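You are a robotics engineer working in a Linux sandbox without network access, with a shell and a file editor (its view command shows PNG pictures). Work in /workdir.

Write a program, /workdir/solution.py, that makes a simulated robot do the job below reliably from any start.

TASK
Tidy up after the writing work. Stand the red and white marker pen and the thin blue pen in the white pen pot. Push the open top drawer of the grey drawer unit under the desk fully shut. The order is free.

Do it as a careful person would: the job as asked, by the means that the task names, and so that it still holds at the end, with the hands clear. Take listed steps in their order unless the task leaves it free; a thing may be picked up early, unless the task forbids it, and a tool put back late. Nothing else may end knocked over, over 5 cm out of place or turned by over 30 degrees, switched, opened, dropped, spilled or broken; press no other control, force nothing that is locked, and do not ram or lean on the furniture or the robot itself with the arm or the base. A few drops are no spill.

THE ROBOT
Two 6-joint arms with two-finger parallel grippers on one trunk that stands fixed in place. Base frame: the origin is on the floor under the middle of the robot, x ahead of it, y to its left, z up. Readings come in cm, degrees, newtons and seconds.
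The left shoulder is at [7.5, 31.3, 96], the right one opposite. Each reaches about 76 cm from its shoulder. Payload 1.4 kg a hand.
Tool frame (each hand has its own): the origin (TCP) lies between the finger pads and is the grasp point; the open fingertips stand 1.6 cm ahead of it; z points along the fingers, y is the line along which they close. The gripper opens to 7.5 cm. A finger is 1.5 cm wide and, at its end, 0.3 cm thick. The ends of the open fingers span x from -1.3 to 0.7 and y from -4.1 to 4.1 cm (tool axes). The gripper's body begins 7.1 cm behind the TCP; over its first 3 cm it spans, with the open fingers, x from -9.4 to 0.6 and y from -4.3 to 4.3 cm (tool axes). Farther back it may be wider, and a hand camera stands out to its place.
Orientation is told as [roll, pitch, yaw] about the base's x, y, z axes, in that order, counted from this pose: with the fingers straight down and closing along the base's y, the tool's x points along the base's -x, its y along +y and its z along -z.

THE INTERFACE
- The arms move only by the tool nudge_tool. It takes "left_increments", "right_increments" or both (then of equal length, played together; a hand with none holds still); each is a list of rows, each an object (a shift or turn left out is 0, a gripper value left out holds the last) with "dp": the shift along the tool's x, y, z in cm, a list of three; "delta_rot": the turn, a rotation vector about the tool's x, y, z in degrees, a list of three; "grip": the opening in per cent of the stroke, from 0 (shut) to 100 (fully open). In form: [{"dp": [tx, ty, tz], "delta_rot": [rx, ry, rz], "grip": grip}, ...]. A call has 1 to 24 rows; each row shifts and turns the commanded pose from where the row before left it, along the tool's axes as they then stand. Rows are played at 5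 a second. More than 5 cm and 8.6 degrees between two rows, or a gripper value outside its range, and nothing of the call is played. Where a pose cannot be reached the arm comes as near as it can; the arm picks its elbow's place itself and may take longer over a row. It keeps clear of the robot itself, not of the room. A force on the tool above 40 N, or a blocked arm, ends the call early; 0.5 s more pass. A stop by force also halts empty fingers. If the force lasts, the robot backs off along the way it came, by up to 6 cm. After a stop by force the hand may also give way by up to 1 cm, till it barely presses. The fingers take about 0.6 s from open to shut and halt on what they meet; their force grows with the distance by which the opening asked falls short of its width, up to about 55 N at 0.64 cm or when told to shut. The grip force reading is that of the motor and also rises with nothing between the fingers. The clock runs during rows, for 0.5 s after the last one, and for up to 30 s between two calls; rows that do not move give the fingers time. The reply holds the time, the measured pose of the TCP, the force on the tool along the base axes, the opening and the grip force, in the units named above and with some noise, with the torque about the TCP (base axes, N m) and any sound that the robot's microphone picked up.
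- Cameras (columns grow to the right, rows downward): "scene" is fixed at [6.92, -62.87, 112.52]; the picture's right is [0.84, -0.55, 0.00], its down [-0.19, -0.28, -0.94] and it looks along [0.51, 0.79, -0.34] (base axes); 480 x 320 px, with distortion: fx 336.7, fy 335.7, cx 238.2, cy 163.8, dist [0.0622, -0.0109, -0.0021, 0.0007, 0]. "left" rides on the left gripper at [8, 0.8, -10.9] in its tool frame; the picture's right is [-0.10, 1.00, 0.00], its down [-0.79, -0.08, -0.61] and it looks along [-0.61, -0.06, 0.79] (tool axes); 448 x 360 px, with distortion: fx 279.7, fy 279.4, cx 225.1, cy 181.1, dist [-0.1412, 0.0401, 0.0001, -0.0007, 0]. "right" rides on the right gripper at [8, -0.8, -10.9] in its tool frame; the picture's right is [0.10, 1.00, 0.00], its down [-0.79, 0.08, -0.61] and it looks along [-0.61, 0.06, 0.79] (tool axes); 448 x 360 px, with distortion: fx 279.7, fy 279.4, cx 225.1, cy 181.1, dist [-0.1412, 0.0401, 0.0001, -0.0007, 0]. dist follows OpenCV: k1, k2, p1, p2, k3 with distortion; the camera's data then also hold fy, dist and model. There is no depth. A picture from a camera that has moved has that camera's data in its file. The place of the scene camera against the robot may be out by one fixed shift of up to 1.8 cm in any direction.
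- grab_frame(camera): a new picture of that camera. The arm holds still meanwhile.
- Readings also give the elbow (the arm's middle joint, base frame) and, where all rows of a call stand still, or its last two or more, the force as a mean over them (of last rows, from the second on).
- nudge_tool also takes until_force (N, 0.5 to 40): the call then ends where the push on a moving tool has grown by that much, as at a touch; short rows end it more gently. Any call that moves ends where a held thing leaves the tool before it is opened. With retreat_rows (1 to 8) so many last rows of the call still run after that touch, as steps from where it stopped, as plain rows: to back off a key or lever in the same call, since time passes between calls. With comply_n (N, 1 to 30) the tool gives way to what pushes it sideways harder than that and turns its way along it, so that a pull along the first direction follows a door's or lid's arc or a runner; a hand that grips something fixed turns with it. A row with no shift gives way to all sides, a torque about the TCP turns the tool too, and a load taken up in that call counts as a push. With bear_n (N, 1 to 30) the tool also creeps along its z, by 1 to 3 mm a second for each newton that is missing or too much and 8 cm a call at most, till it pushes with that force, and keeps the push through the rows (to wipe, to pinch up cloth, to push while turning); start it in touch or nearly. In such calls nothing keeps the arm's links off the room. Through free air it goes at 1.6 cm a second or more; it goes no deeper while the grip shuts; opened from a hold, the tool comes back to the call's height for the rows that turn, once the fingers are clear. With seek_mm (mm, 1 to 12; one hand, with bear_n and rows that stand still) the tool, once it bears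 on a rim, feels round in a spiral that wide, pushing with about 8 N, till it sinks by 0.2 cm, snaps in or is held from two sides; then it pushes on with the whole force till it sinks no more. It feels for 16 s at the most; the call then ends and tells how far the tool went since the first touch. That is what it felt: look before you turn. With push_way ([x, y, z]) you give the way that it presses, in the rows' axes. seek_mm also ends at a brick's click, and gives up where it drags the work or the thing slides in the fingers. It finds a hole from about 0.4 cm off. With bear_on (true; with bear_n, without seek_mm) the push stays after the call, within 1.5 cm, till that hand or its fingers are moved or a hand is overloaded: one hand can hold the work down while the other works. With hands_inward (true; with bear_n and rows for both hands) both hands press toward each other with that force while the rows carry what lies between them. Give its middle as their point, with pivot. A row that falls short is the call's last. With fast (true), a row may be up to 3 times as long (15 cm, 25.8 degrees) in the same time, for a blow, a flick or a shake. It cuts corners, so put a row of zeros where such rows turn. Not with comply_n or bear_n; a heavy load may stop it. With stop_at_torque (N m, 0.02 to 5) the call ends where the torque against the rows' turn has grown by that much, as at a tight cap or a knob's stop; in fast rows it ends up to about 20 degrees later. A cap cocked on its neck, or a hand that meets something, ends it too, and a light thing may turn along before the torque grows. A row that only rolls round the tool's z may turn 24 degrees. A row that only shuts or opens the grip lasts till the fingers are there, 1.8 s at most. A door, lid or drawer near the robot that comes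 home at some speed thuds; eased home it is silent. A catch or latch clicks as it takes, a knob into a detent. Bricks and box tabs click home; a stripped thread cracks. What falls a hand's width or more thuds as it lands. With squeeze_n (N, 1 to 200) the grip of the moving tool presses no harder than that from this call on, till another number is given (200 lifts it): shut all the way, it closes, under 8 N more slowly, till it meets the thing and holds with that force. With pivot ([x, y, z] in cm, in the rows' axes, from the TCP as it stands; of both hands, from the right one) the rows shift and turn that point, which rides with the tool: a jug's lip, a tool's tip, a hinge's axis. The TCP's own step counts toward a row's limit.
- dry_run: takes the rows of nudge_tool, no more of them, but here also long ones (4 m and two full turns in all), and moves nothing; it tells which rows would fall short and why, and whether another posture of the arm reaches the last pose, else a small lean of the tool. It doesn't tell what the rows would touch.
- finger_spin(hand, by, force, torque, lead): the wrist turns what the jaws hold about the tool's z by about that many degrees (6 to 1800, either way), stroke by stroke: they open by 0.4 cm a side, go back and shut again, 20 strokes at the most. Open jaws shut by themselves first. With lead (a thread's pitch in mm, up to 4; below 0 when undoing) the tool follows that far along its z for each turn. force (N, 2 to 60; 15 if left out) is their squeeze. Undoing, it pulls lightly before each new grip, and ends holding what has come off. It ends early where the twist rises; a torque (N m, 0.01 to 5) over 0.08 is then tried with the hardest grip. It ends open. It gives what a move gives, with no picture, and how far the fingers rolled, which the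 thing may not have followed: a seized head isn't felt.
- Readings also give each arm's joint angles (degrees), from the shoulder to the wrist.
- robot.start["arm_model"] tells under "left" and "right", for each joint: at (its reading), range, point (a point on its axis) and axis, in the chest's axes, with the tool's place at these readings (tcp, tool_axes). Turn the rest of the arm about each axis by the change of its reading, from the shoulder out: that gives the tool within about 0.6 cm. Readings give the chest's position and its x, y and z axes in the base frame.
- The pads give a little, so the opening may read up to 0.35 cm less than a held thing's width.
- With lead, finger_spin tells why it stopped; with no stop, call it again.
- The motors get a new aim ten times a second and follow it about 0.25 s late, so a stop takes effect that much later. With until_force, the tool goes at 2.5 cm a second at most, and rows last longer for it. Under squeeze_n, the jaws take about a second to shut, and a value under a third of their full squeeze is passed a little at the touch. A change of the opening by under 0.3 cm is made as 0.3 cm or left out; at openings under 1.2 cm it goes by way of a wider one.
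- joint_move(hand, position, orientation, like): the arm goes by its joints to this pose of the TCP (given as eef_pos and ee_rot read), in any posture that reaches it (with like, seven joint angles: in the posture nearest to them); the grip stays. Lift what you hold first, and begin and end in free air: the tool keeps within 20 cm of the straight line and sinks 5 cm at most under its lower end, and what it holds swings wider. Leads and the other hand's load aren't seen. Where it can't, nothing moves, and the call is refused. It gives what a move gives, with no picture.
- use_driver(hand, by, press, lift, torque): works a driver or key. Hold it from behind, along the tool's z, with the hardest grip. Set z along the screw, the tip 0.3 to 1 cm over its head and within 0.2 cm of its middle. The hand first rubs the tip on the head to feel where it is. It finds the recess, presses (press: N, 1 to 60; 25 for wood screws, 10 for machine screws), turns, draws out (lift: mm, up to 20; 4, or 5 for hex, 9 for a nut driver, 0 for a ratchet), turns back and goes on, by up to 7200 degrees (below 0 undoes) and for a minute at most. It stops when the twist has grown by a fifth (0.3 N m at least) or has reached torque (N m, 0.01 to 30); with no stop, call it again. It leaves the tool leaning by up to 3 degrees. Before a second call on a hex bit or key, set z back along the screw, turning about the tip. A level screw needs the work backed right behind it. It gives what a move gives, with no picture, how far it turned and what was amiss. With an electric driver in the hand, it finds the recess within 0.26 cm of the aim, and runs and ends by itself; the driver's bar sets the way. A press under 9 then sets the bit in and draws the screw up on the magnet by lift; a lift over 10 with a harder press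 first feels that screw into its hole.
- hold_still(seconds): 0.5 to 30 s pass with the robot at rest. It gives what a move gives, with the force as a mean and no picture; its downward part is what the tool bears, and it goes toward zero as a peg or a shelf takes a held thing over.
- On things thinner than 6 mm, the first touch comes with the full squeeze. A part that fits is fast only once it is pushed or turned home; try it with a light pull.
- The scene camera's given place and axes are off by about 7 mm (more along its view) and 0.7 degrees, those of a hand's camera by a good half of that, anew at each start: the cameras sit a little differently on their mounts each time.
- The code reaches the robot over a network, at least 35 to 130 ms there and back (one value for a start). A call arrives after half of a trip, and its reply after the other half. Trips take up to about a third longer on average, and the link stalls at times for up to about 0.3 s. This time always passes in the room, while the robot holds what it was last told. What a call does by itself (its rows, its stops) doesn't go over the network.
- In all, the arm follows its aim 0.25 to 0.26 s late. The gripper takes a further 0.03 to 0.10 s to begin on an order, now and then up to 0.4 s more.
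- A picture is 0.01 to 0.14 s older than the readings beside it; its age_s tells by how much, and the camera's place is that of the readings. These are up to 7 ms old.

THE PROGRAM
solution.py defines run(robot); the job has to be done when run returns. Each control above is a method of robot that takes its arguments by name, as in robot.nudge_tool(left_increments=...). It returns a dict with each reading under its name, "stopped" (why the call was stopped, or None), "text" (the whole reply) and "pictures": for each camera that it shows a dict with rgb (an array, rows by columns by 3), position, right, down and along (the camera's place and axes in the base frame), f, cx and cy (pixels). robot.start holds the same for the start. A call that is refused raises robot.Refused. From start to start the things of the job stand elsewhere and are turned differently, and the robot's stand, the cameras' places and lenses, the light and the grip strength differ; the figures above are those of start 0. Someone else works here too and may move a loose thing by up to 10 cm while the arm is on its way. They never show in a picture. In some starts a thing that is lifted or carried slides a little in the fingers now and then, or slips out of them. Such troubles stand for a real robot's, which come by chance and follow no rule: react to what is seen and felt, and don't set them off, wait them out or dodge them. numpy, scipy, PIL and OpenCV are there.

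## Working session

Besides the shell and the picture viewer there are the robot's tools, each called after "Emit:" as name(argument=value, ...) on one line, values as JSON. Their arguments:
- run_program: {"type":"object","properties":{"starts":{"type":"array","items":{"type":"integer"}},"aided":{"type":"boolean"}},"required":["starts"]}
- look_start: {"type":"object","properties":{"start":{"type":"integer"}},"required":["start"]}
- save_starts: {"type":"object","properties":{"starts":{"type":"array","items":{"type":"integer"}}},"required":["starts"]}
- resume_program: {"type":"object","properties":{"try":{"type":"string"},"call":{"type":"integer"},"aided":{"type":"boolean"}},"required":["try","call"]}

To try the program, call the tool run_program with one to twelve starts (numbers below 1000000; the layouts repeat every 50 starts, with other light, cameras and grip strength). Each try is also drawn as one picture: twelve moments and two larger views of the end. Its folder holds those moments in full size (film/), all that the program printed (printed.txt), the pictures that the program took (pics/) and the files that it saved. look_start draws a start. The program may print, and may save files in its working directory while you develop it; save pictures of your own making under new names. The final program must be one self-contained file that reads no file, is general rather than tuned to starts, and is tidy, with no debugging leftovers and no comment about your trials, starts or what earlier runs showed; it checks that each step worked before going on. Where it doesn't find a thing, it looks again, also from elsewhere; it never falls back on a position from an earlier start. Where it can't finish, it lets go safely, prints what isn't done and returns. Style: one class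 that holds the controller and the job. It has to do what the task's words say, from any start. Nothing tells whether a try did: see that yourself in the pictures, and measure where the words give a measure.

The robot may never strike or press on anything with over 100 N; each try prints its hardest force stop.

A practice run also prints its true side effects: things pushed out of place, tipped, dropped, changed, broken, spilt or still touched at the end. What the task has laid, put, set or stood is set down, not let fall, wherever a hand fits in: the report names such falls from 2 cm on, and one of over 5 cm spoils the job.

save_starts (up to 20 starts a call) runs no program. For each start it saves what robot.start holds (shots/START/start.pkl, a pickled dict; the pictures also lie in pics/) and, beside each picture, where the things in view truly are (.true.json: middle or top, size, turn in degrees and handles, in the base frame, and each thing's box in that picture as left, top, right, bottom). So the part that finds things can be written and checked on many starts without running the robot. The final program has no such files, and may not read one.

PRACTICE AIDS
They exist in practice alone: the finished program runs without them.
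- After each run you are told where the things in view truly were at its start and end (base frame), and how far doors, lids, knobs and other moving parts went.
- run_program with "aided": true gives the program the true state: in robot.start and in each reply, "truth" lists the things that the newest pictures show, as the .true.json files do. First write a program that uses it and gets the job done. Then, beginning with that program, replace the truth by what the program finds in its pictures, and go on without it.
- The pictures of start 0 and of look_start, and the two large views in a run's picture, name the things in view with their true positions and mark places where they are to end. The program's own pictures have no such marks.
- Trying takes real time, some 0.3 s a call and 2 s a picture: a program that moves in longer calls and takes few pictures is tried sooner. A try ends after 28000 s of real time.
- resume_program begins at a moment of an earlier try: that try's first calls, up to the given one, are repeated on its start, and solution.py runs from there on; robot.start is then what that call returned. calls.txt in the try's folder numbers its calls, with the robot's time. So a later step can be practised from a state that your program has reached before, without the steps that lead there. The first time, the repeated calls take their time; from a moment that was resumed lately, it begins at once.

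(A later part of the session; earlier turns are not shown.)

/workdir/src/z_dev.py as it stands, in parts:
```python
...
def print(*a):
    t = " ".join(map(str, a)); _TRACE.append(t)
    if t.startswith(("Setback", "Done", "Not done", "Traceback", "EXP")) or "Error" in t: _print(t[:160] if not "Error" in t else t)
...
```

Emit:
run_program(starts=[293,297,305,307,316,321,322,323,329,334,341,346])

```text
start 293: the program ran to its end; ended at 359 s after 164 calls; force stops 0; side effects: none; picture: runs/030_start293/film.png
truly, at the start (base frame, cm): marker pen middle [68.4, 1.8, 76.9], turned -154.0 degrees; pen pot middle [67.2, -12.7, 80.9], turned 119.0 degrees; pen middle [57.3, -22.5, 76.5], turned -61.0 degrees; top drawer unit drawer middle [56.8, -15.7, 50.3], slid to 28.0 (shut 0.0, open 45.5); water bottle middle [62.9, -51.6, 86.6], turned -135.0 degrees; lid middle [62.9, -51.6, 97.0], turned -135.0 degrees; mug middle [79.9, -30.4, 80.7], turned -115.0 degrees; headphones middle [57.3, -70.0, 79.7], turned -135.0 degrees; eraser middle [54.6, -27.6, 49.6], turned -154.0 degrees; bench video light middle [1.0, -49.9, 99.7], turned -81.0 degrees
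truly, at the end (base frame, cm): marker pen middle [67.6, -14.1, 82.9], turned -113.0 degrees; pen pot middle [67.2, -12.7, 80.9], turned 119.0 degrees; pen middle [68.2, -12.4, 82.3], turned 131.0 degrees; top drawer unit drawer middle [76.6, -35.5, 50.3], slid to -0.0 (shut 0.0, open 45.5); lid middle [62.9, -51.6, 97.0], turned -135.0 degrees; water bottle middle [62.9, -51.6, 86.6], turned -135.0 degrees
truly, parts that move: top drawer unit drawer slides from 0 (shut) to 455 (open) mm: 280 at the start, -0 to 280 on the way, -0 at the end; cd case lid turns from 0 (shut) to 175 (open) degrees: -0 at the start, -0 to -0 on the way, -0 at the end
Setback: the blue pen has left the fingers.
Done: both pens stand in the pot, the drawer is shut.

start 297: the program ran to its end; ended at 470 s after 220 calls; force stops 0; side effects: none; picture: runs/030_start297/film.png
truly, at the start (base frame, cm): marker pen middle [73.0, 17.9, 76.9], turned -44.0 degrees; pen pot middle [63.7, -9.3, 80.9], turned -153.0 degrees; pen middle [76.0, -23.5, 76.5], turned -99.0 degrees; top drawer unit drawer middle [61.3, -11.0, 50.3], slid to 28.0 (shut 0.0, open 45.5)
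truly, at the end (base frame, cm): marker pen middle [64.8, -10.6, 83.1], turned 14.0 degrees; pen pot middle [63.7, -9.3, 80.9], turned -153.0 degrees; pen middle [64.1, -8.8, 82.4], turned 22.0 degrees; top drawer unit drawer middle [89.3, -11.0, 50.3], slid to -0.0 (shut 0.0, open 45.5)
truly, parts that move: top drawer unit drawer slides from 0 (shut) to 455 (open) mm: 280 at the start, -0 to 280 on the way, -0 at the end; middle drawer unit drawer slides from 0 (shut) to 455 (open) mm: 0 at the start, 0 to 0 on the way, 0 at the end; cd case lid turns from 0 (shut) to 175 (open) degrees: -0 at the start, -0 to -0 on the way, -0 at the end; cd case lid turns from 0 (shut) to 175 (open) degrees: -0 at the start, -0 to -0 on the way, -0 at the end; cd stop button slides from 0 (shut) to 2 (open) mm: -0 at the start, -0 to -0 on the way, -0 at the end; cd play button slides from 0 (shut) to 2 (open) mm: -0 at the start, -0 to -0 on the way, -0 at the end; cd case lid turns from 0 (shut) to 175 (open) degrees: -0 at the start, -0 to -0 on the way, -0 at the end
Setback: the marker is no longer between the fingers.
Setback: the marker has left the fingers.
Done: both pens stand in the pot, the drawer is shut.

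start 305: the program ran to its end; ended at 313 s after 140 calls; force stops 0; side effects: none; picture: runs/030_start305/film.png
truly, at the start (base frame, cm): marker pen middle [61.7, 22.4, 76.9], turned 36.0 degrees; pen pot middle [52.2, 8.0, 80.9], turned -166.0 degrees; pen middle [63.6, -4.8, 76.5], turned 163.0 degrees; top drawer unit drawer middle [51.3, -1.0, 50.3], slid to 28.0 (shut 0.0, open 45.5); bench video light middle [36.0, -64.6, 99.7], turned -36.0 degrees; memory stick cap middle [73.9, 20.3, 76.5], turned -85.0 degrees; memory stick cap middle [73.9, 15.8, 76.5], turned -85.0 degrees; memory stick middle [76.2, 20.5, 76.5], turned -85.0 degrees; memory stick middle [76.2, 16.0, 76.5], turned -85.0 degrees; water bottle middle [81.0, -22.0, 86.6], turned -90.0 degrees; cd case middle [82.0, 32.0, 76.5], turned -91.0 degrees; cd case lid middle [82.7, 32.0, 76.9], turned to -0.0 degrees (shut 0.0, open 175.0)
truly, at the end (base frame, cm): marker pen middle [53.7, 8.5, 83.0], turned 0.0 degrees; pen pot middle [52.2, 8.0, 80.9], turned -166.0 degrees; pen middle [52.5, 7.7, 83.5], turned 85.0 degrees; top drawer unit drawer middle [79.3, -1.0, 50.3], slid to -0.0 (shut 0.0, open 45.5); bench video light middle [36.0, -64.6, 99.7], turned -36.0 degrees; memory stick cap middle [73.9, 20.3, 76.5], turned -85.0 degrees
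truly, parts that move: top drawer unit drawer slides from 0 (shut) to 455 (open) mm: 280 at the start, -0 to 280 on the way, -0 at the end; cd case lid turns from 0 (shut) to 175 (open) degrees: -0 at the start, -0 to -0 on the way, -0 at the end; cd case lid turns from 0 (shut) to 175 (open) degrees: -0 at the start, -0 to -0 on the way, -0 at the end; cd case lid turns from 0 (shut) to 175 (open) degrees: -0 at the start, -0 to -0 on the way, -0 at the end; cd stop button slides from 0 (shut) to 2 (open) mm: -0 at the start, -0 to -0 on the way, -0 at the end; cd play button slides from 0 (shut) to 2 (open) mm: -0 at the start, -0 to -0 on the way, -0 at the end
Setback: the marker is no longer between the fingers.
Done: both pens stand in the pot, the drawer is shut.

start 307: the program ran to its end; ended at 316 s after 144 calls; force stops 0; side effects: none; picture: runs/030_start307/film.png
truly, at the start (base frame, cm): marker pen middle [53.5, 13.3, 76.9], turned -5.0 degrees; pen pot middle [56.4, 5.2, 80.9], turned -22.0 degrees; pen middle [63.7, -10.1, 76.5], turned 16.0 degrees; top drawer unit drawer middle [51.3, -1.0, 50.3], slid to 28.0 (shut 0.0, open 45.5); bench video light middle [36.0, -64.6, 99.7], turned -36.0 degrees; memory stick cap middle [73.9, 20.3, 76.5], turned -85.0 degrees; memory stick cap middle [73.9, 15.8, 76.5], turned -85.0 degrees; memory stick middle [76.2, 20.5, 76.5], turned -85.0 degrees; memory stick middle [76.2, 16.0, 76.5], turned -85.0 degrees; water bottle middle [81.0, -22.0, 86.6], turned -90.0 degrees; lid middle [81.0, -22.0, 97.0], turned -90.0 degrees; cd case middle [82.0, 32.0, 76.5], turned -91.0 degrees; cd case lid middle [82.7, 32.0, 76.9], turned to -0.0 degrees (shut 0.0, open 175.0)
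truly, at the end (base frame, cm): marker pen middle [56.3, 6.9, 82.8], turned -135.0 degrees; pen pot middle [56.4, 5.2, 80.9], turned -22.0 degrees; pen middle [55.9, 5.1, 82.3], turned -10.0 degrees; top drawer unit drawer middle [79.3, -1.0, 50.3], slid to -0.0 (shut 0.0, open 45.5); bench video light middle [36.0, -64.6, 99.7], turned -36.0 degrees; lid middle [81.0, -22.0, 97.0], turned -90.0 degrees; memory stick cap middle [73.9, 20.3, 76.5], turned -85.0 degrees
truly, parts that move: top drawer unit drawer slides from 0 (shut) to 455 (open) mm: 280 at the start, -0 to 280 on the way, -0 at the end; cd case lid turns from 0 (shut) to 175 (open) degrees: -0 at the start, -0 to -0 on the way, -0 at the end
Setback: the blue pen is no longer between the fingers.
Done: both pens stand in the pot, the drawer is shut.

start 316: the program ran to its end; ended at 288 s after 139 calls; force stops 0; side effects: none; picture: runs/030_start316/film.png
truly, at the start (base frame, cm): marker pen middle [60.1, 31.2, 76.9], turned 148.0 degrees; pen pot middle [70.7, 5.3, 80.9], turned 16.0 degrees; pen middle [63.3, -6.0, 76.5], turned 20.0 degrees; top drawer unit drawer middle [56.3, -1.0, 50.3], slid to 28.0 (shut 0.0, open 45.5); bench video light middle [41.0, -64.6, 99.7], turned -36.0 degrees
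truly, at the end (base frame, cm): marker pen middle [72.4, 6.1, 82.9], turned -179.0 degrees; pen pot middle [70.8, 5.3, 80.9], turned 16.0 degrees; pen middle [70.1, 5.4, 82.3], turned -58.0 degrees; top drawer unit drawer middle [84.3, -1.0, 50.3], slid to -0.0 (shut 0.0, open 45.5); bench video light middle [41.0, -64.6, 99.7], turned -36.0 degrees
truly, parts that move: top drawer unit drawer slides from 0 (shut) to 455 (open) mm: 280 at the start, -0 to 280 on the way, -0 at the end; middle drawer unit drawer slides from 0 (shut) to 455 (open) mm: 0 at the start, 0 to 0 on the way, 0 at the end; cd case lid turns from 0 (shut) to 175 (open) degrees: -0 at the start, -0 to -0 on the way, -0 at the end; cd case lid turns from 0 (shut) to 175 (open) degrees: -0 at the start, -0 to -0 on the way, -0 at the end; cd case lid turns from 0 (shut) to 175 (open) degrees: -0 at the start, -0 to -0 on the way, -0 at the end; cd stop button slides from 0 (shut) to 2 (open) mm: -0 at the start, -0 to -0 on the way, -0 at the end
Setback: the blue pen is no longer between the fingers.
Done: both pens stand in the pot, the drawer is shut.

start 321: the program ran to its end; ended at 290 s after 134 calls; force stops 0; side effects: none; picture: runs/030_start321/film.png
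truly, at the start (base frame, cm): marker pen middle [50.9, 22.5, 76.9], turned -90.0 degrees; pen pot middle [60.7, 8.3, 80.9], turned -107.0 degrees; pen middle [52.6, -16.8, 76.5], turned 176.0 degrees; top drawer unit drawer middle [51.3, -1.0, 50.3], slid to 28.0 (shut 0.0, open 45.5); bench video light middle [36.0, -64.6, 99.7], turned -36.0 degrees; memory stick cap middle [73.9, 20.3, 76.5], turned -85.0 degrees; memory stick cap middle [73.9, 15.8, 76.5], turned -85.0 degrees; memory stick middle [76.2, 20.5, 76.5], turned -85.0 degrees; memory stick middle [76.2, 16.0, 76.5], turned -85.0 degrees; water bottle middle [81.0, -22.0, 86.6], turned -90.0 degrees; cd case middle [82.0, 32.0, 76.5], turned -91.0 degrees; cd case lid middle [82.7, 32.0, 76.9], turned to -0.0 degrees (shut 0.0, open 175.0)
truly, at the end (base frame, cm): marker pen middle [62.2, 8.9, 82.9], turned 180.0 degrees; pen pot middle [60.7, 8.3, 80.9], turned -107.0 degrees; pen middle [60.1, 8.5, 82.4], turned 115.0 degrees; top drawer unit drawer middle [79.3, -1.0, 50.3], slid to -0.0 (shut 0.0, open 45.5); bench video light middle [36.0, -64.6, 99.7], turned -36.0 degrees; memory stick cap middle [73.9, 20.3, 76.5], turned -85.0 degrees; lid middle [81.0, -22.0, 97.0], turned -90.0 degrees
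truly, parts that move: top drawer unit drawer slides from 0 (shut) to 455 (open) mm: 280 at the start, -0 to 280 on the way, -0 at the end; cd case lid turns from 0 (shut) to 175 (open) degrees: -0 at the start, -0 to -0 on the way, -0 at the end; middle drawer unit drawer slides from 0 (shut) to 455 (open) mm: 0 at the start, 0 to 0 on the way, 0 at the end; cd case lid turns from 0 (shut) to 175 (open) degrees: -0 at the start, -0 to -0 on the way, -0 at the end; cd case lid turns from 0 (shut) to 175 (open) degrees: -0 at the start, -0 to -0 on the way, -0 at the end; cd stop button slides from 0 (shut) to 2 (open) mm: -0 at the start, -0 to -0 on the way, -0 at the end
Setback: the marker is no longer between the fingers.
Done: both pens stand in the pot, the drawer is shut.

start 322: the program ran to its end; ended at 285 s after 126 calls; force stops 0; side effects: none; picture: runs/030_start322/film.png
truly, at the start (base frame, cm): marker pen middle [63.3, 23.7, 76.9], turned 110.0 degrees; pen pot middle [56.7, 7.2, 80.9], turned -131.0 degrees; pen middle [46.1, 4.2, 76.5], turned 85.0 degrees; top drawer unit drawer middle [51.3, 4.0, 50.3], slid to 28.0 (shut 0.0, open 45.5); bench video light middle [36.0, -59.6, 99.7], turned -36.0 degrees; memory stick cap middle [73.9, 25.3, 76.5], turned -85.0 degrees; memory stick cap middle [73.9, 20.8, 76.5], turned -85.0 degrees; memory stick middle [76.2, 25.5, 76.5], turned -85.0 degrees; memory stick middle [76.2, 21.0, 76.5], turned -85.0 degrees; mug middle [78.0, 10.0, 80.7], turned -70.0 degrees; water bottle middle [81.0, -17.0, 86.6], turned -90.0 degrees; cd case middle [82.0, 37.0, 76.5], turned -91.0 degrees; lid middle [81.0, -17.0, 97.0], turned -90.0 degrees
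truly, at the end (base frame, cm): marker pen middle [58.3, 7.9, 83.0], turned -6.0 degrees; pen pot middle [56.7, 7.2, 80.9], turned -131.0 degrees; pen middle [57.3, 6.6, 82.3], turned -10.0 degrees; top drawer unit drawer middle [79.3, 4.0, 50.3], slid to -0.0 (shut 0.0, open 45.5); bench video light middle [36.0, -59.6, 99.7], turned -36.0 degrees; memory stick cap middle [73.9, 25.3, 76.5], turned -85.0 degrees; memory stick cap middle [73.9, 20.8, 76.5], turned -85.0 degrees
truly, parts that move: top drawer unit drawer slides from 0 (shut) to 455 (open) mm: 280 at the start, -0 to 280 on the way, -0 at the end; cd case lid turns from 0 (shut) to 175 (open) degrees: -0 at the start, -0 to -0 on the way, -0 at the end; cd case lid turns from 0 (shut) to 175 (open) degrees: -0 at the start, -0 to -0 on the way, -0 at the end; cd case lid turns from 0 (shut) to 175 (open) degrees: -0 at the start, -0 to -0 on the way, -0 at the end; cd stop button slides from 0 (shut) to 2 (open) mm: -0 at the start, -0 to -0 on the way, -0 at the end; cd play button slides from 0 (shut) to 2 (open) mm: -0 at the start, -0 to -0 on the way, -0 at the end
Done: both pens stand in the pot, the drawer is shut.

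start 323: the program ran to its end; ended at 292 s after 126 calls; force stops 0; side effects: none; picture: runs/030_start323/film.png
truly, at the start (base frame, cm): marker pen middle [56.2, 24.9, 76.9], turned 40.0 degrees; pen pot middle [52.2, 5.4, 80.9], turned -11.0 degrees; pen middle [60.9, -2.8, 76.5], turned -92.0 degrees; top drawer unit drawer middle [51.3, 4.0, 50.3], slid to 28.0 (shut 0.0, open 45.5); bench video light middle [36.0, -59.6, 99.7], turned -36.0 degrees; memory stick cap middle [73.9, 25.3, 76.5], turned -85.0 degrees; memory stick cap middle [73.9, 20.8, 76.5], turned -85.0 degrees; memory stick middle [76.2, 25.5, 76.5], turned -85.0 degrees; memory stick middle [76.2, 21.0, 76.5], turned -85.0 degrees; mug middle [78.0, 10.0, 80.7], turned -70.0 degrees; water bottle middle [81.0, -17.0, 86.6], turned -90.0 degrees; cd case middle [82.0, 37.0, 76.5], turned -91.0 degrees; lid middle [81.0, -17.0, 97.0], turned -90.0 degrees
truly, at the end (base frame, cm): marker pen middle [53.7, 4.9, 82.9], turned 5.0 degrees; pen pot middle [52.3, 5.4, 80.9], turned -11.0 degrees; pen middle [51.4, 5.1, 82.3], turned -121.0 degrees; top drawer unit drawer middle [79.3, 4.0, 50.3], slid to -0.0 (shut 0.0, open 45.5); bench video light middle [36.0, -59.6, 99.7], turned -36.0 degrees; memory stick cap middle [73.9, 25.3, 76.5], turned -85.0 degrees; memory stick cap middle [73.9, 20.8, 76.5], turned -85.0 degrees
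truly, parts that move: top drawer unit drawer slides from 0 (shut) to 455 (open) mm: 280 at the start, -0 to 280 on the way, -0 at the end; middle drawer unit drawer slides from 0 (shut) to 455 (open) mm: 0 at the start, 0 to 0 on the way, 0 at the end; cd case lid turns from 0 (shut) to 175 (open) degrees: -0 at the start, -0 to -0 on the way, -0 at the end; cd case lid turns from 0 (shut) to 175 (open) degrees: -0 at the start, -0 to -0 on the way, -0 at the end; cd stop button slides from 0 (shut) to 2 (open) mm: -0 at the start, -0 to -0 on the way, -0 at the end; cd case lid turns from 0 (shut) to 175 (open) degrees: -0 at the start, -0 to -0 on the way, -0 at the end
Done: both pens stand in the pot, the drawer is shut.

start 329: the program ran to its end; ended at 274 s after 122 calls; force stops 0; side effects: none; picture: runs/030_start329/film.png
truly, at the start (base frame, cm): marker pen middle [57.4, 3.6, 76.9], turned -86.0 degrees; pen pot middle [45.5, 8.2, 80.9], turned 40.0 degrees; pen middle [50.6, -17.1, 76.5], turned 48.0 degrees; top drawer unit drawer middle [46.3, -6.0, 50.3], slid to 28.0 (shut 0.0, open 45.5); memory stick cap middle [68.9, 15.3, 76.5], turned -85.0 degrees; water bottle middle [76.0, -27.0, 86.6], turned -90.0 degrees; memory stick cap middle [68.9, 10.8, 76.5], turned -85.0 degrees; memory stick middle [71.2, 15.5, 76.5], turned -85.0 degrees; lid middle [76.0, -27.0, 97.0], turned -90.0 degrees; cd case middle [77.0, 27.0, 76.5], turned -91.0 degrees; memory stick middle [71.2, 11.0, 76.5], turned -85.0 degrees; cd case middle [73.5, 48.0, 76.5], turned -87.0 degrees; cd case lid middle [77.7, 27.0, 76.9], turned to -0.0 degrees (shut 0.0, open 175.0); cd case lid middle [74.2, 48.0, 76.9], turned to -0.0 degrees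 (shut 0.0, open 175.0); bench video light middle [31.0, -69.6, 99.7], turned -36.0 degrees; eraser middle [53.2, -15.9, 49.6], turned -109.0 degrees
truly, at the end (base frame, cm): marker pen middle [47.3, 8.2, 83.1], turned 180.0 degrees; pen pot middle [45.5, 8.2, 80.9], turned 40.0 degrees; pen middle [45.6, 7.5, 82.3], turned 147.0 degrees; top drawer unit drawer middle [74.3, -6.0, 50.3], slid to -0.0 (shut 0.0, open 45.5); lid middle [76.0, -27.0, 97.0], turned -90.0 degrees; water bottle middle [76.0, -27.0, 86.6], turned -90.0 degrees; memory stick cap middle [68.9, 15.3, 76.5], turned -85.0 degrees; memory stick cap middle [68.9, 10.8, 76.5], turned -85.0 degrees; memory stick middle [71.2, 15.5, 76.5], turned -85.0 degrees
truly, parts that move: top drawer unit drawer slides from 0 (shut) to 455 (open) mm: 280 at the start, -0 to 280 on the way, -0 at the end; cd case lid turns from 0 (shut) to 175 (open) degrees: -0 at the start, -0 to -0 on the way, -0 at the end; cd case lid turns from 0 (shut) to 175 (open) degrees: -0 at the start, -0 to -0 on the way, -0 at the end; cd case lid turns from 0 (shut) to 175 (open) degrees: -0 at the start, -0 to -0 on the way, -0 at the end; middle drawer unit drawer slides from 0 (shut) to 455 (open) mm: 0 at the start, 0 to 0 on the way, 0 at the end
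Done: both pens stand in the pot, the drawer is shut.

start 334: the program ran to its end; ended at 261 s after 123 calls; force stops 0; side effects: none; picture: runs/030_start334/film.png
truly, at the start (base frame, cm): marker pen middle [52.4, 22.9, 76.9], turned -28.0 degrees; pen pot middle [53.0, -4.2, 80.9], turned 158.0 degrees; pen middle [54.9, -27.3, 76.5], turned 82.0 degrees; top drawer unit drawer middle [51.3, -11.0, 50.3], slid to 28.0 (shut 0.0, open 45.5); memory stick cap middle [73.9, 10.3, 76.5], turned -85.0 degrees; water bottle middle [81.0, -32.0, 86.6], turned -90.0 degrees; cd case middle [78.5, 43.0, 76.5], turned -87.0 degrees; cd case lid middle [79.2, 43.0, 76.9], turned to -0.0 degrees (shut 0.0, open 175.0); memory stick middle [76.2, 10.5, 76.5], turned -85.0 degrees; memory stick cap middle [73.9, 5.8, 76.5], turned -85.0 degrees; eraser middle [58.2, -20.9, 49.6], turned -109.0 degrees; cd case middle [82.0, 22.0, 76.5], turned -91.0 degrees
truly, at the end (base frame, cm): marker pen middle [54.9, -3.8, 83.0], turned -9.0 degrees; pen pot middle [53.1, -4.2, 80.9], turned 158.0 degrees; pen middle [53.0, -3.6, 82.2], turned -120.0 degrees; top drawer unit drawer middle [79.3, -11.0, 50.3], slid to -0.0 (shut 0.0, open 45.5); lid middle [81.0, -32.0, 97.0], turned -90.0 degrees
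truly, parts that move: top drawer unit drawer slides from 0 (shut) to 455 (open) mm: 280 at the start, -0 to 280 on the way, -0 at the end; cd case lid turns from 0 (shut) to 175 (open) degrees: -0 at the start, -0 to -0 on the way, -0 at the end; middle drawer unit drawer slides from 0 (shut) to 455 (open) mm: 0 at the start, 0 to 0 on the way, 0 at the end; cd case lid turns from 0 (shut) to 175 (open) degrees: -0 at the start, -0 to -0 on the way, -0 at the end; cd case lid turns from 0 (shut) to 175 (open) degrees: -0 at the start, -0 to -0 on the way, -0 at the end; cd stop button slides from 0 (shut) to 2 (open) mm: -0 at the start, -0 to -0 on the way, -0 at the end; cd play button slides from 0 (shut) to 2 (open) mm: -0 at the start, -0 to -0 on the way, -0 at the end
Done: both pens stand in the pot, the drawer is shut.

start 341: the program ran to its end; ended at 273 s after 125 calls; force stops 0; side effects: none; picture: runs/030_start341/film.png
truly, at the start (base frame, cm): marker pen middle [70.0, 14.3, 76.9], turned 86.0 degrees; pen pot middle [55.7, 8.7, 80.9], turned -20.0 degrees; pen middle [61.0, -7.6, 76.5], turned -46.0 degrees; top drawer unit drawer middle [56.3, -1.0, 50.3], slid to 28.0 (shut 0.0, open 45.5); bench video light middle [41.0, -64.6, 99.7], turned -36.0 degrees; memory stick cap middle [78.9, 20.3, 76.5], turned -85.0 degrees; memory stick cap middle [78.9, 15.8, 76.5], turned -85.0 degrees; memory stick middle [81.2, 20.5, 76.5], turned -85.0 degrees
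truly, at the end (base frame, cm): marker pen middle [60.4, 4.0, 83.0], turned -4.0 degrees; pen pot middle [58.7, 3.6, 80.9], turned -20.0 degrees; pen middle [59.2, 2.7, 82.3], turned -9.0 degrees; top drawer unit drawer middle [84.3, -1.0, 50.3], slid to -0.0 (shut 0.0, open 45.5); bench video light middle [41.0, -64.6, 99.7], turned -36.0 degrees
truly, parts that move: top drawer unit drawer slides from 0 (shut) to 455 (open) mm: 280 at the start, -0 to 280 on the way, -0 at the end; cd case lid turns from 0 (shut) to 175 (open) degrees: -0 at the start, -0 to -0 on the way, -0 at the end; cd stop button slides from 0 (shut) to 2 (open) mm: -0 at the start, -0 to -0 on the way, -0 at the end; cd case lid turns from 0 (shut) to 175 (open) degrees: -0 at the start, -0 to -0 on the way, -0 at the end; cd case lid turns from 0 (shut) to 175 (open) degrees: -0 at the start, -0 to -0 on the way, -0 at the end; cd case lid turns from 0 (shut) to 175 (open) degrees: -0 at the start, -0 to -0 on the way, -0 at the end
Done: both pens stand in the pot, the drawer is shut.

start 346: the program ran to its end; ended at 273 s after 117 calls; force stops 0; side effects: none; picture: runs/030_start346/film.png
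truly, at the start (base frame, cm): marker pen middle [63.7, 18.5, 76.9], turned -16.0 degrees; pen pot middle [49.6, 6.4, 80.9], turned 102.0 degrees; pen middle [57.3, -11.9, 76.5], turned 111.0 degrees; top drawer unit drawer middle [51.3, -1.0, 50.3], slid to 28.0 (shut 0.0, open 45.5); bench video light middle [36.0, -64.6, 99.7], turned -36.0 degrees; memory stick cap middle [73.9, 20.3, 76.5], turned -85.0 degrees; memory stick cap middle [73.9, 15.8, 76.5], turned -85.0 degrees; memory stick middle [76.2, 20.5, 76.5], turned -85.0 degrees; memory stick middle [76.2, 16.0, 76.5], turned -85.0 degrees; water bottle middle [81.0, -22.0, 86.6], turned -90.0 degrees; lid middle [81.0, -22.0, 97.0], turned -90.0 degrees; cd case middle [82.0, 32.0, 76.5], turned -91.0 degrees; cd case lid middle [82.7, 32.0, 76.9], turned to -0.0 degrees (shut 0.0, open 175.0)
truly, at the end (base frame, cm): marker pen middle [50.8, 7.9, 83.0], turned -145.0 degrees; pen pot middle [49.6, 6.4, 80.9], turned 102.0 degrees; pen middle [49.0, 7.0, 82.2], turned -90.0 degrees; top drawer unit drawer middle [79.3, -1.0, 50.3], slid to -0.0 (shut 0.0, open 45.5); bench video light middle [36.0, -64.6, 99.7], turned -36.0 degrees; lid middle [81.0, -22.0, 97.0], turned -90.0 degrees; memory stick cap middle [73.9, 20.3, 76.5], turned -85.0 degrees
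truly, parts that move: top drawer unit drawer slides from 0 (shut) to 455 (open) mm: 280 at the start, -0 to 280 on the way, -0 at the end; cd case lid turns from 0 (shut) to 175 (open) degrees: -0 at the start, -0 to -0 on the way, -0 at the end; cd case lid turns from 0 (shut) to 175 (open) degrees: -0 at the start, -0 to -0 on the way, -0 at the end; cd case lid turns from 0 (shut) to 175 (open) degrees: -0 at the start, -0 to -0 on the way, -0 at the end; cd stop button slides from 0 (shut) to 2 (open) mm: -0 at the start, -0 to -0 on the way, -0 at the end; cd play button slides from 0 (shut) to 2 (open) mm: -0 at the start, -0 to -0 on the way, -0 at the end
Done: both pens stand in the pot, the drawer is shut.
```

```bash
cd /workdir && cmp solution.py final_v3.py && echo same && wc -l solution.py && python -c "import ast;ast.parse(open('solution.py').read());print('ok')" && grep -n -i -E "open\(|truth|pickle|debug|imwrite|start [0-9]" solution.py | head; ls runs | tail -15; ls runs/030_start341
```

```text
same
1543 solution.py
ok
029_start147
029_start243
029_start97
030_start293
030_start297
030_start305
030_start307
030_start316
030_start321
030_start322
030_start323
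030_start329
030_start334
030_start341
030_start346
calls.txt
film
film.png
pics
printed.txt
solution.py
```

View /workdir/runs/030_start341/film.png

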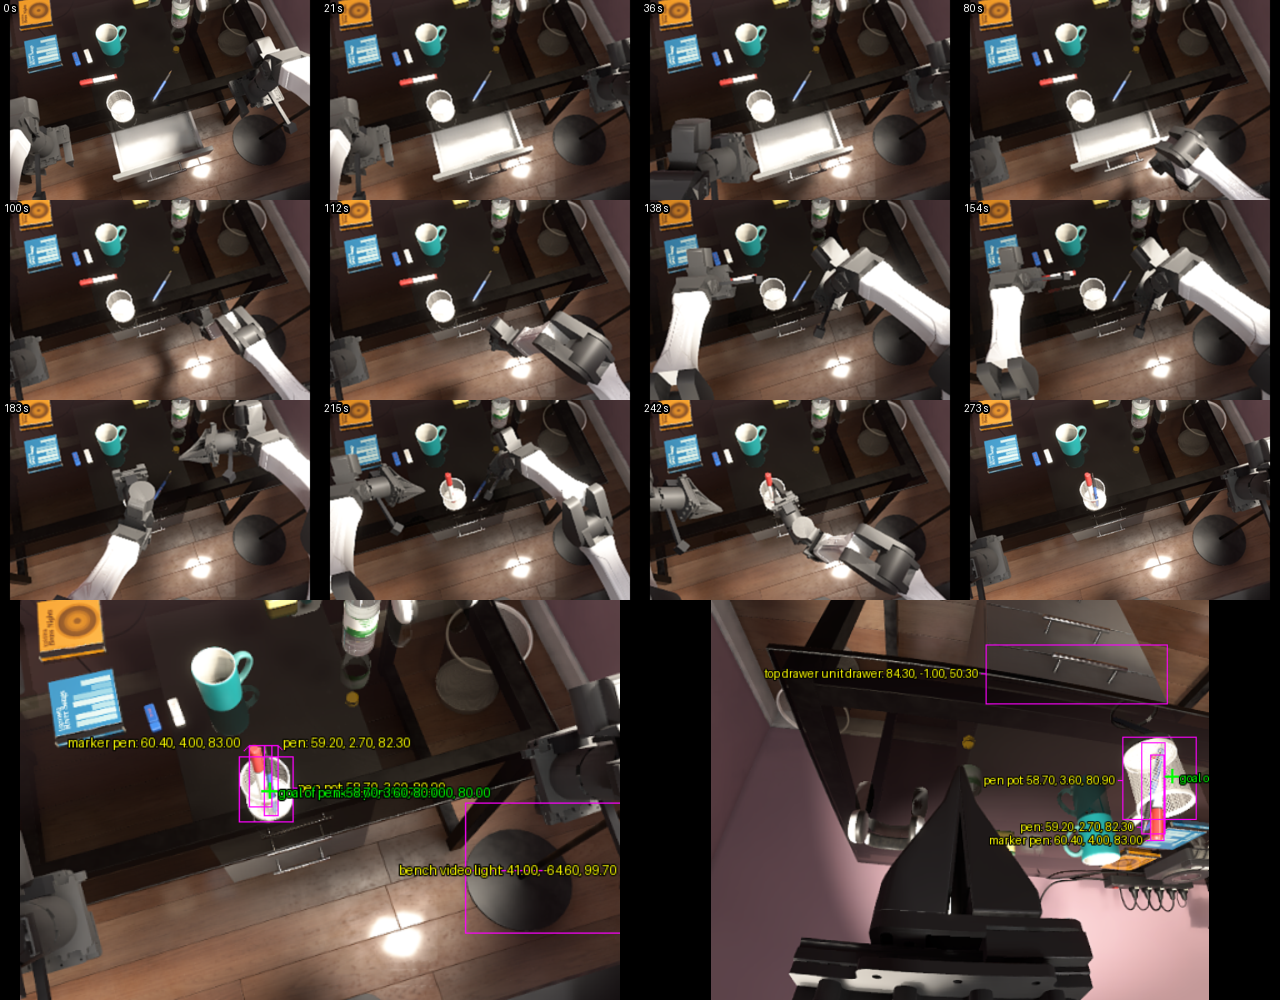

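```bash
cd /workdir && cmp solution.py runs/030_start341/solution.py && echo same_as_run && cat runs/030_start341/printed.txt && sed -n 1,40p solution.py && grep -n "^class \|^def " solution.py
```

```text
same_as_run
Done: both pens stand in the pot, the drawer is shut.
"""Stand the marker and the blue pen in the pen pot and shut the drawer under the desk.

The hands first look the desk over from a few poses. Those pictures calibrate both arms and
give the places of the things. Each pen is then taken near one end, with a grip chosen so that
the same hand can turn it upright over the pot; a pen that lies badly for that is first laid
down in a better place. The free hand watches. Lengths are in cm and angles in degrees. Places
are told in the robot's base frame, turned about the upright so that x runs square into the desk.
"""
import contextlib
import itertools
from collections import Counter, defaultdict
from types import SimpleNamespace

import cv2
import numpy as np
from scipy.spatial.transform import Rotation

HANDS = ("left", "right")
OTHER = {"left": "right", "right": "left"}
UP = np.array([0.0, 0.0, 1.0])
TOOL_DOWN = np.diag([-1.0, 1.0, -1.0])

# Arm: joints are (turn, shoulder, elbow, wrist pitch, wrist yaw, roll), all counted right-handed.
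UPPER_ARM, FOREARM, WRIST_LINK, SHOULDER_OUT, ELBOW_BEND = 26.4, 25.23, 7.4, 2.0, 13.76
WRIST_TO_TCP = np.array([4.42, 0.0, 16.62])
JOINT_LOW = np.array([-100.0, -40.0, 28.0, -84.0, -68.0, -113.0])
JOINT_HIGH = np.array([100.0, 113.0, 150.0, 84.0, 68.0, 113.0])
MIRROR = {"left": np.array([-1, 1, 1, 1, -1, -1]), "right": np.ones(6)}
STROKE = 7.5
FINGERTIP = np.array([-0.15, 0.0, 1.6])
TIP_SPHERES, FINGER_SPHERES, HAND_SPHERES, COARSE_SPHERES = 6, 16, 31, (6, 23, 29)
ZOOM, BORDER = 1.5, 30
ROBOT_BOXES = (((-10, -45, 82), (16.5, 45, 89.5)), ((-20, -16, 0), (10, 16, 130)))

# Poses of the right arm that look down at the drawer and over the desk; the left arm mirrors them.
DRAWER_VIEW = (30, 0, 100, 80, 0, 30)
DESK_VIEWS = ((48, 31, 73, 77, -39, 59), (22, 16, 69, 68, 7, 79), (27, 49, 40, 71, 22, -16),
              (18, -7, 106, 51, 26, 10), (44, -5, 91, 61, -24, -11))
REST = (0, 0, 100, 60, 0, 0)
RESTS_OVER_DESK = ((0, 36, 55, 72, 0, 0), (0, 48, 40, 68, 0, 0), (0, 56, 34, 54, 0, 0))
69:class DeskTidier:
1542:def run(robot):
```

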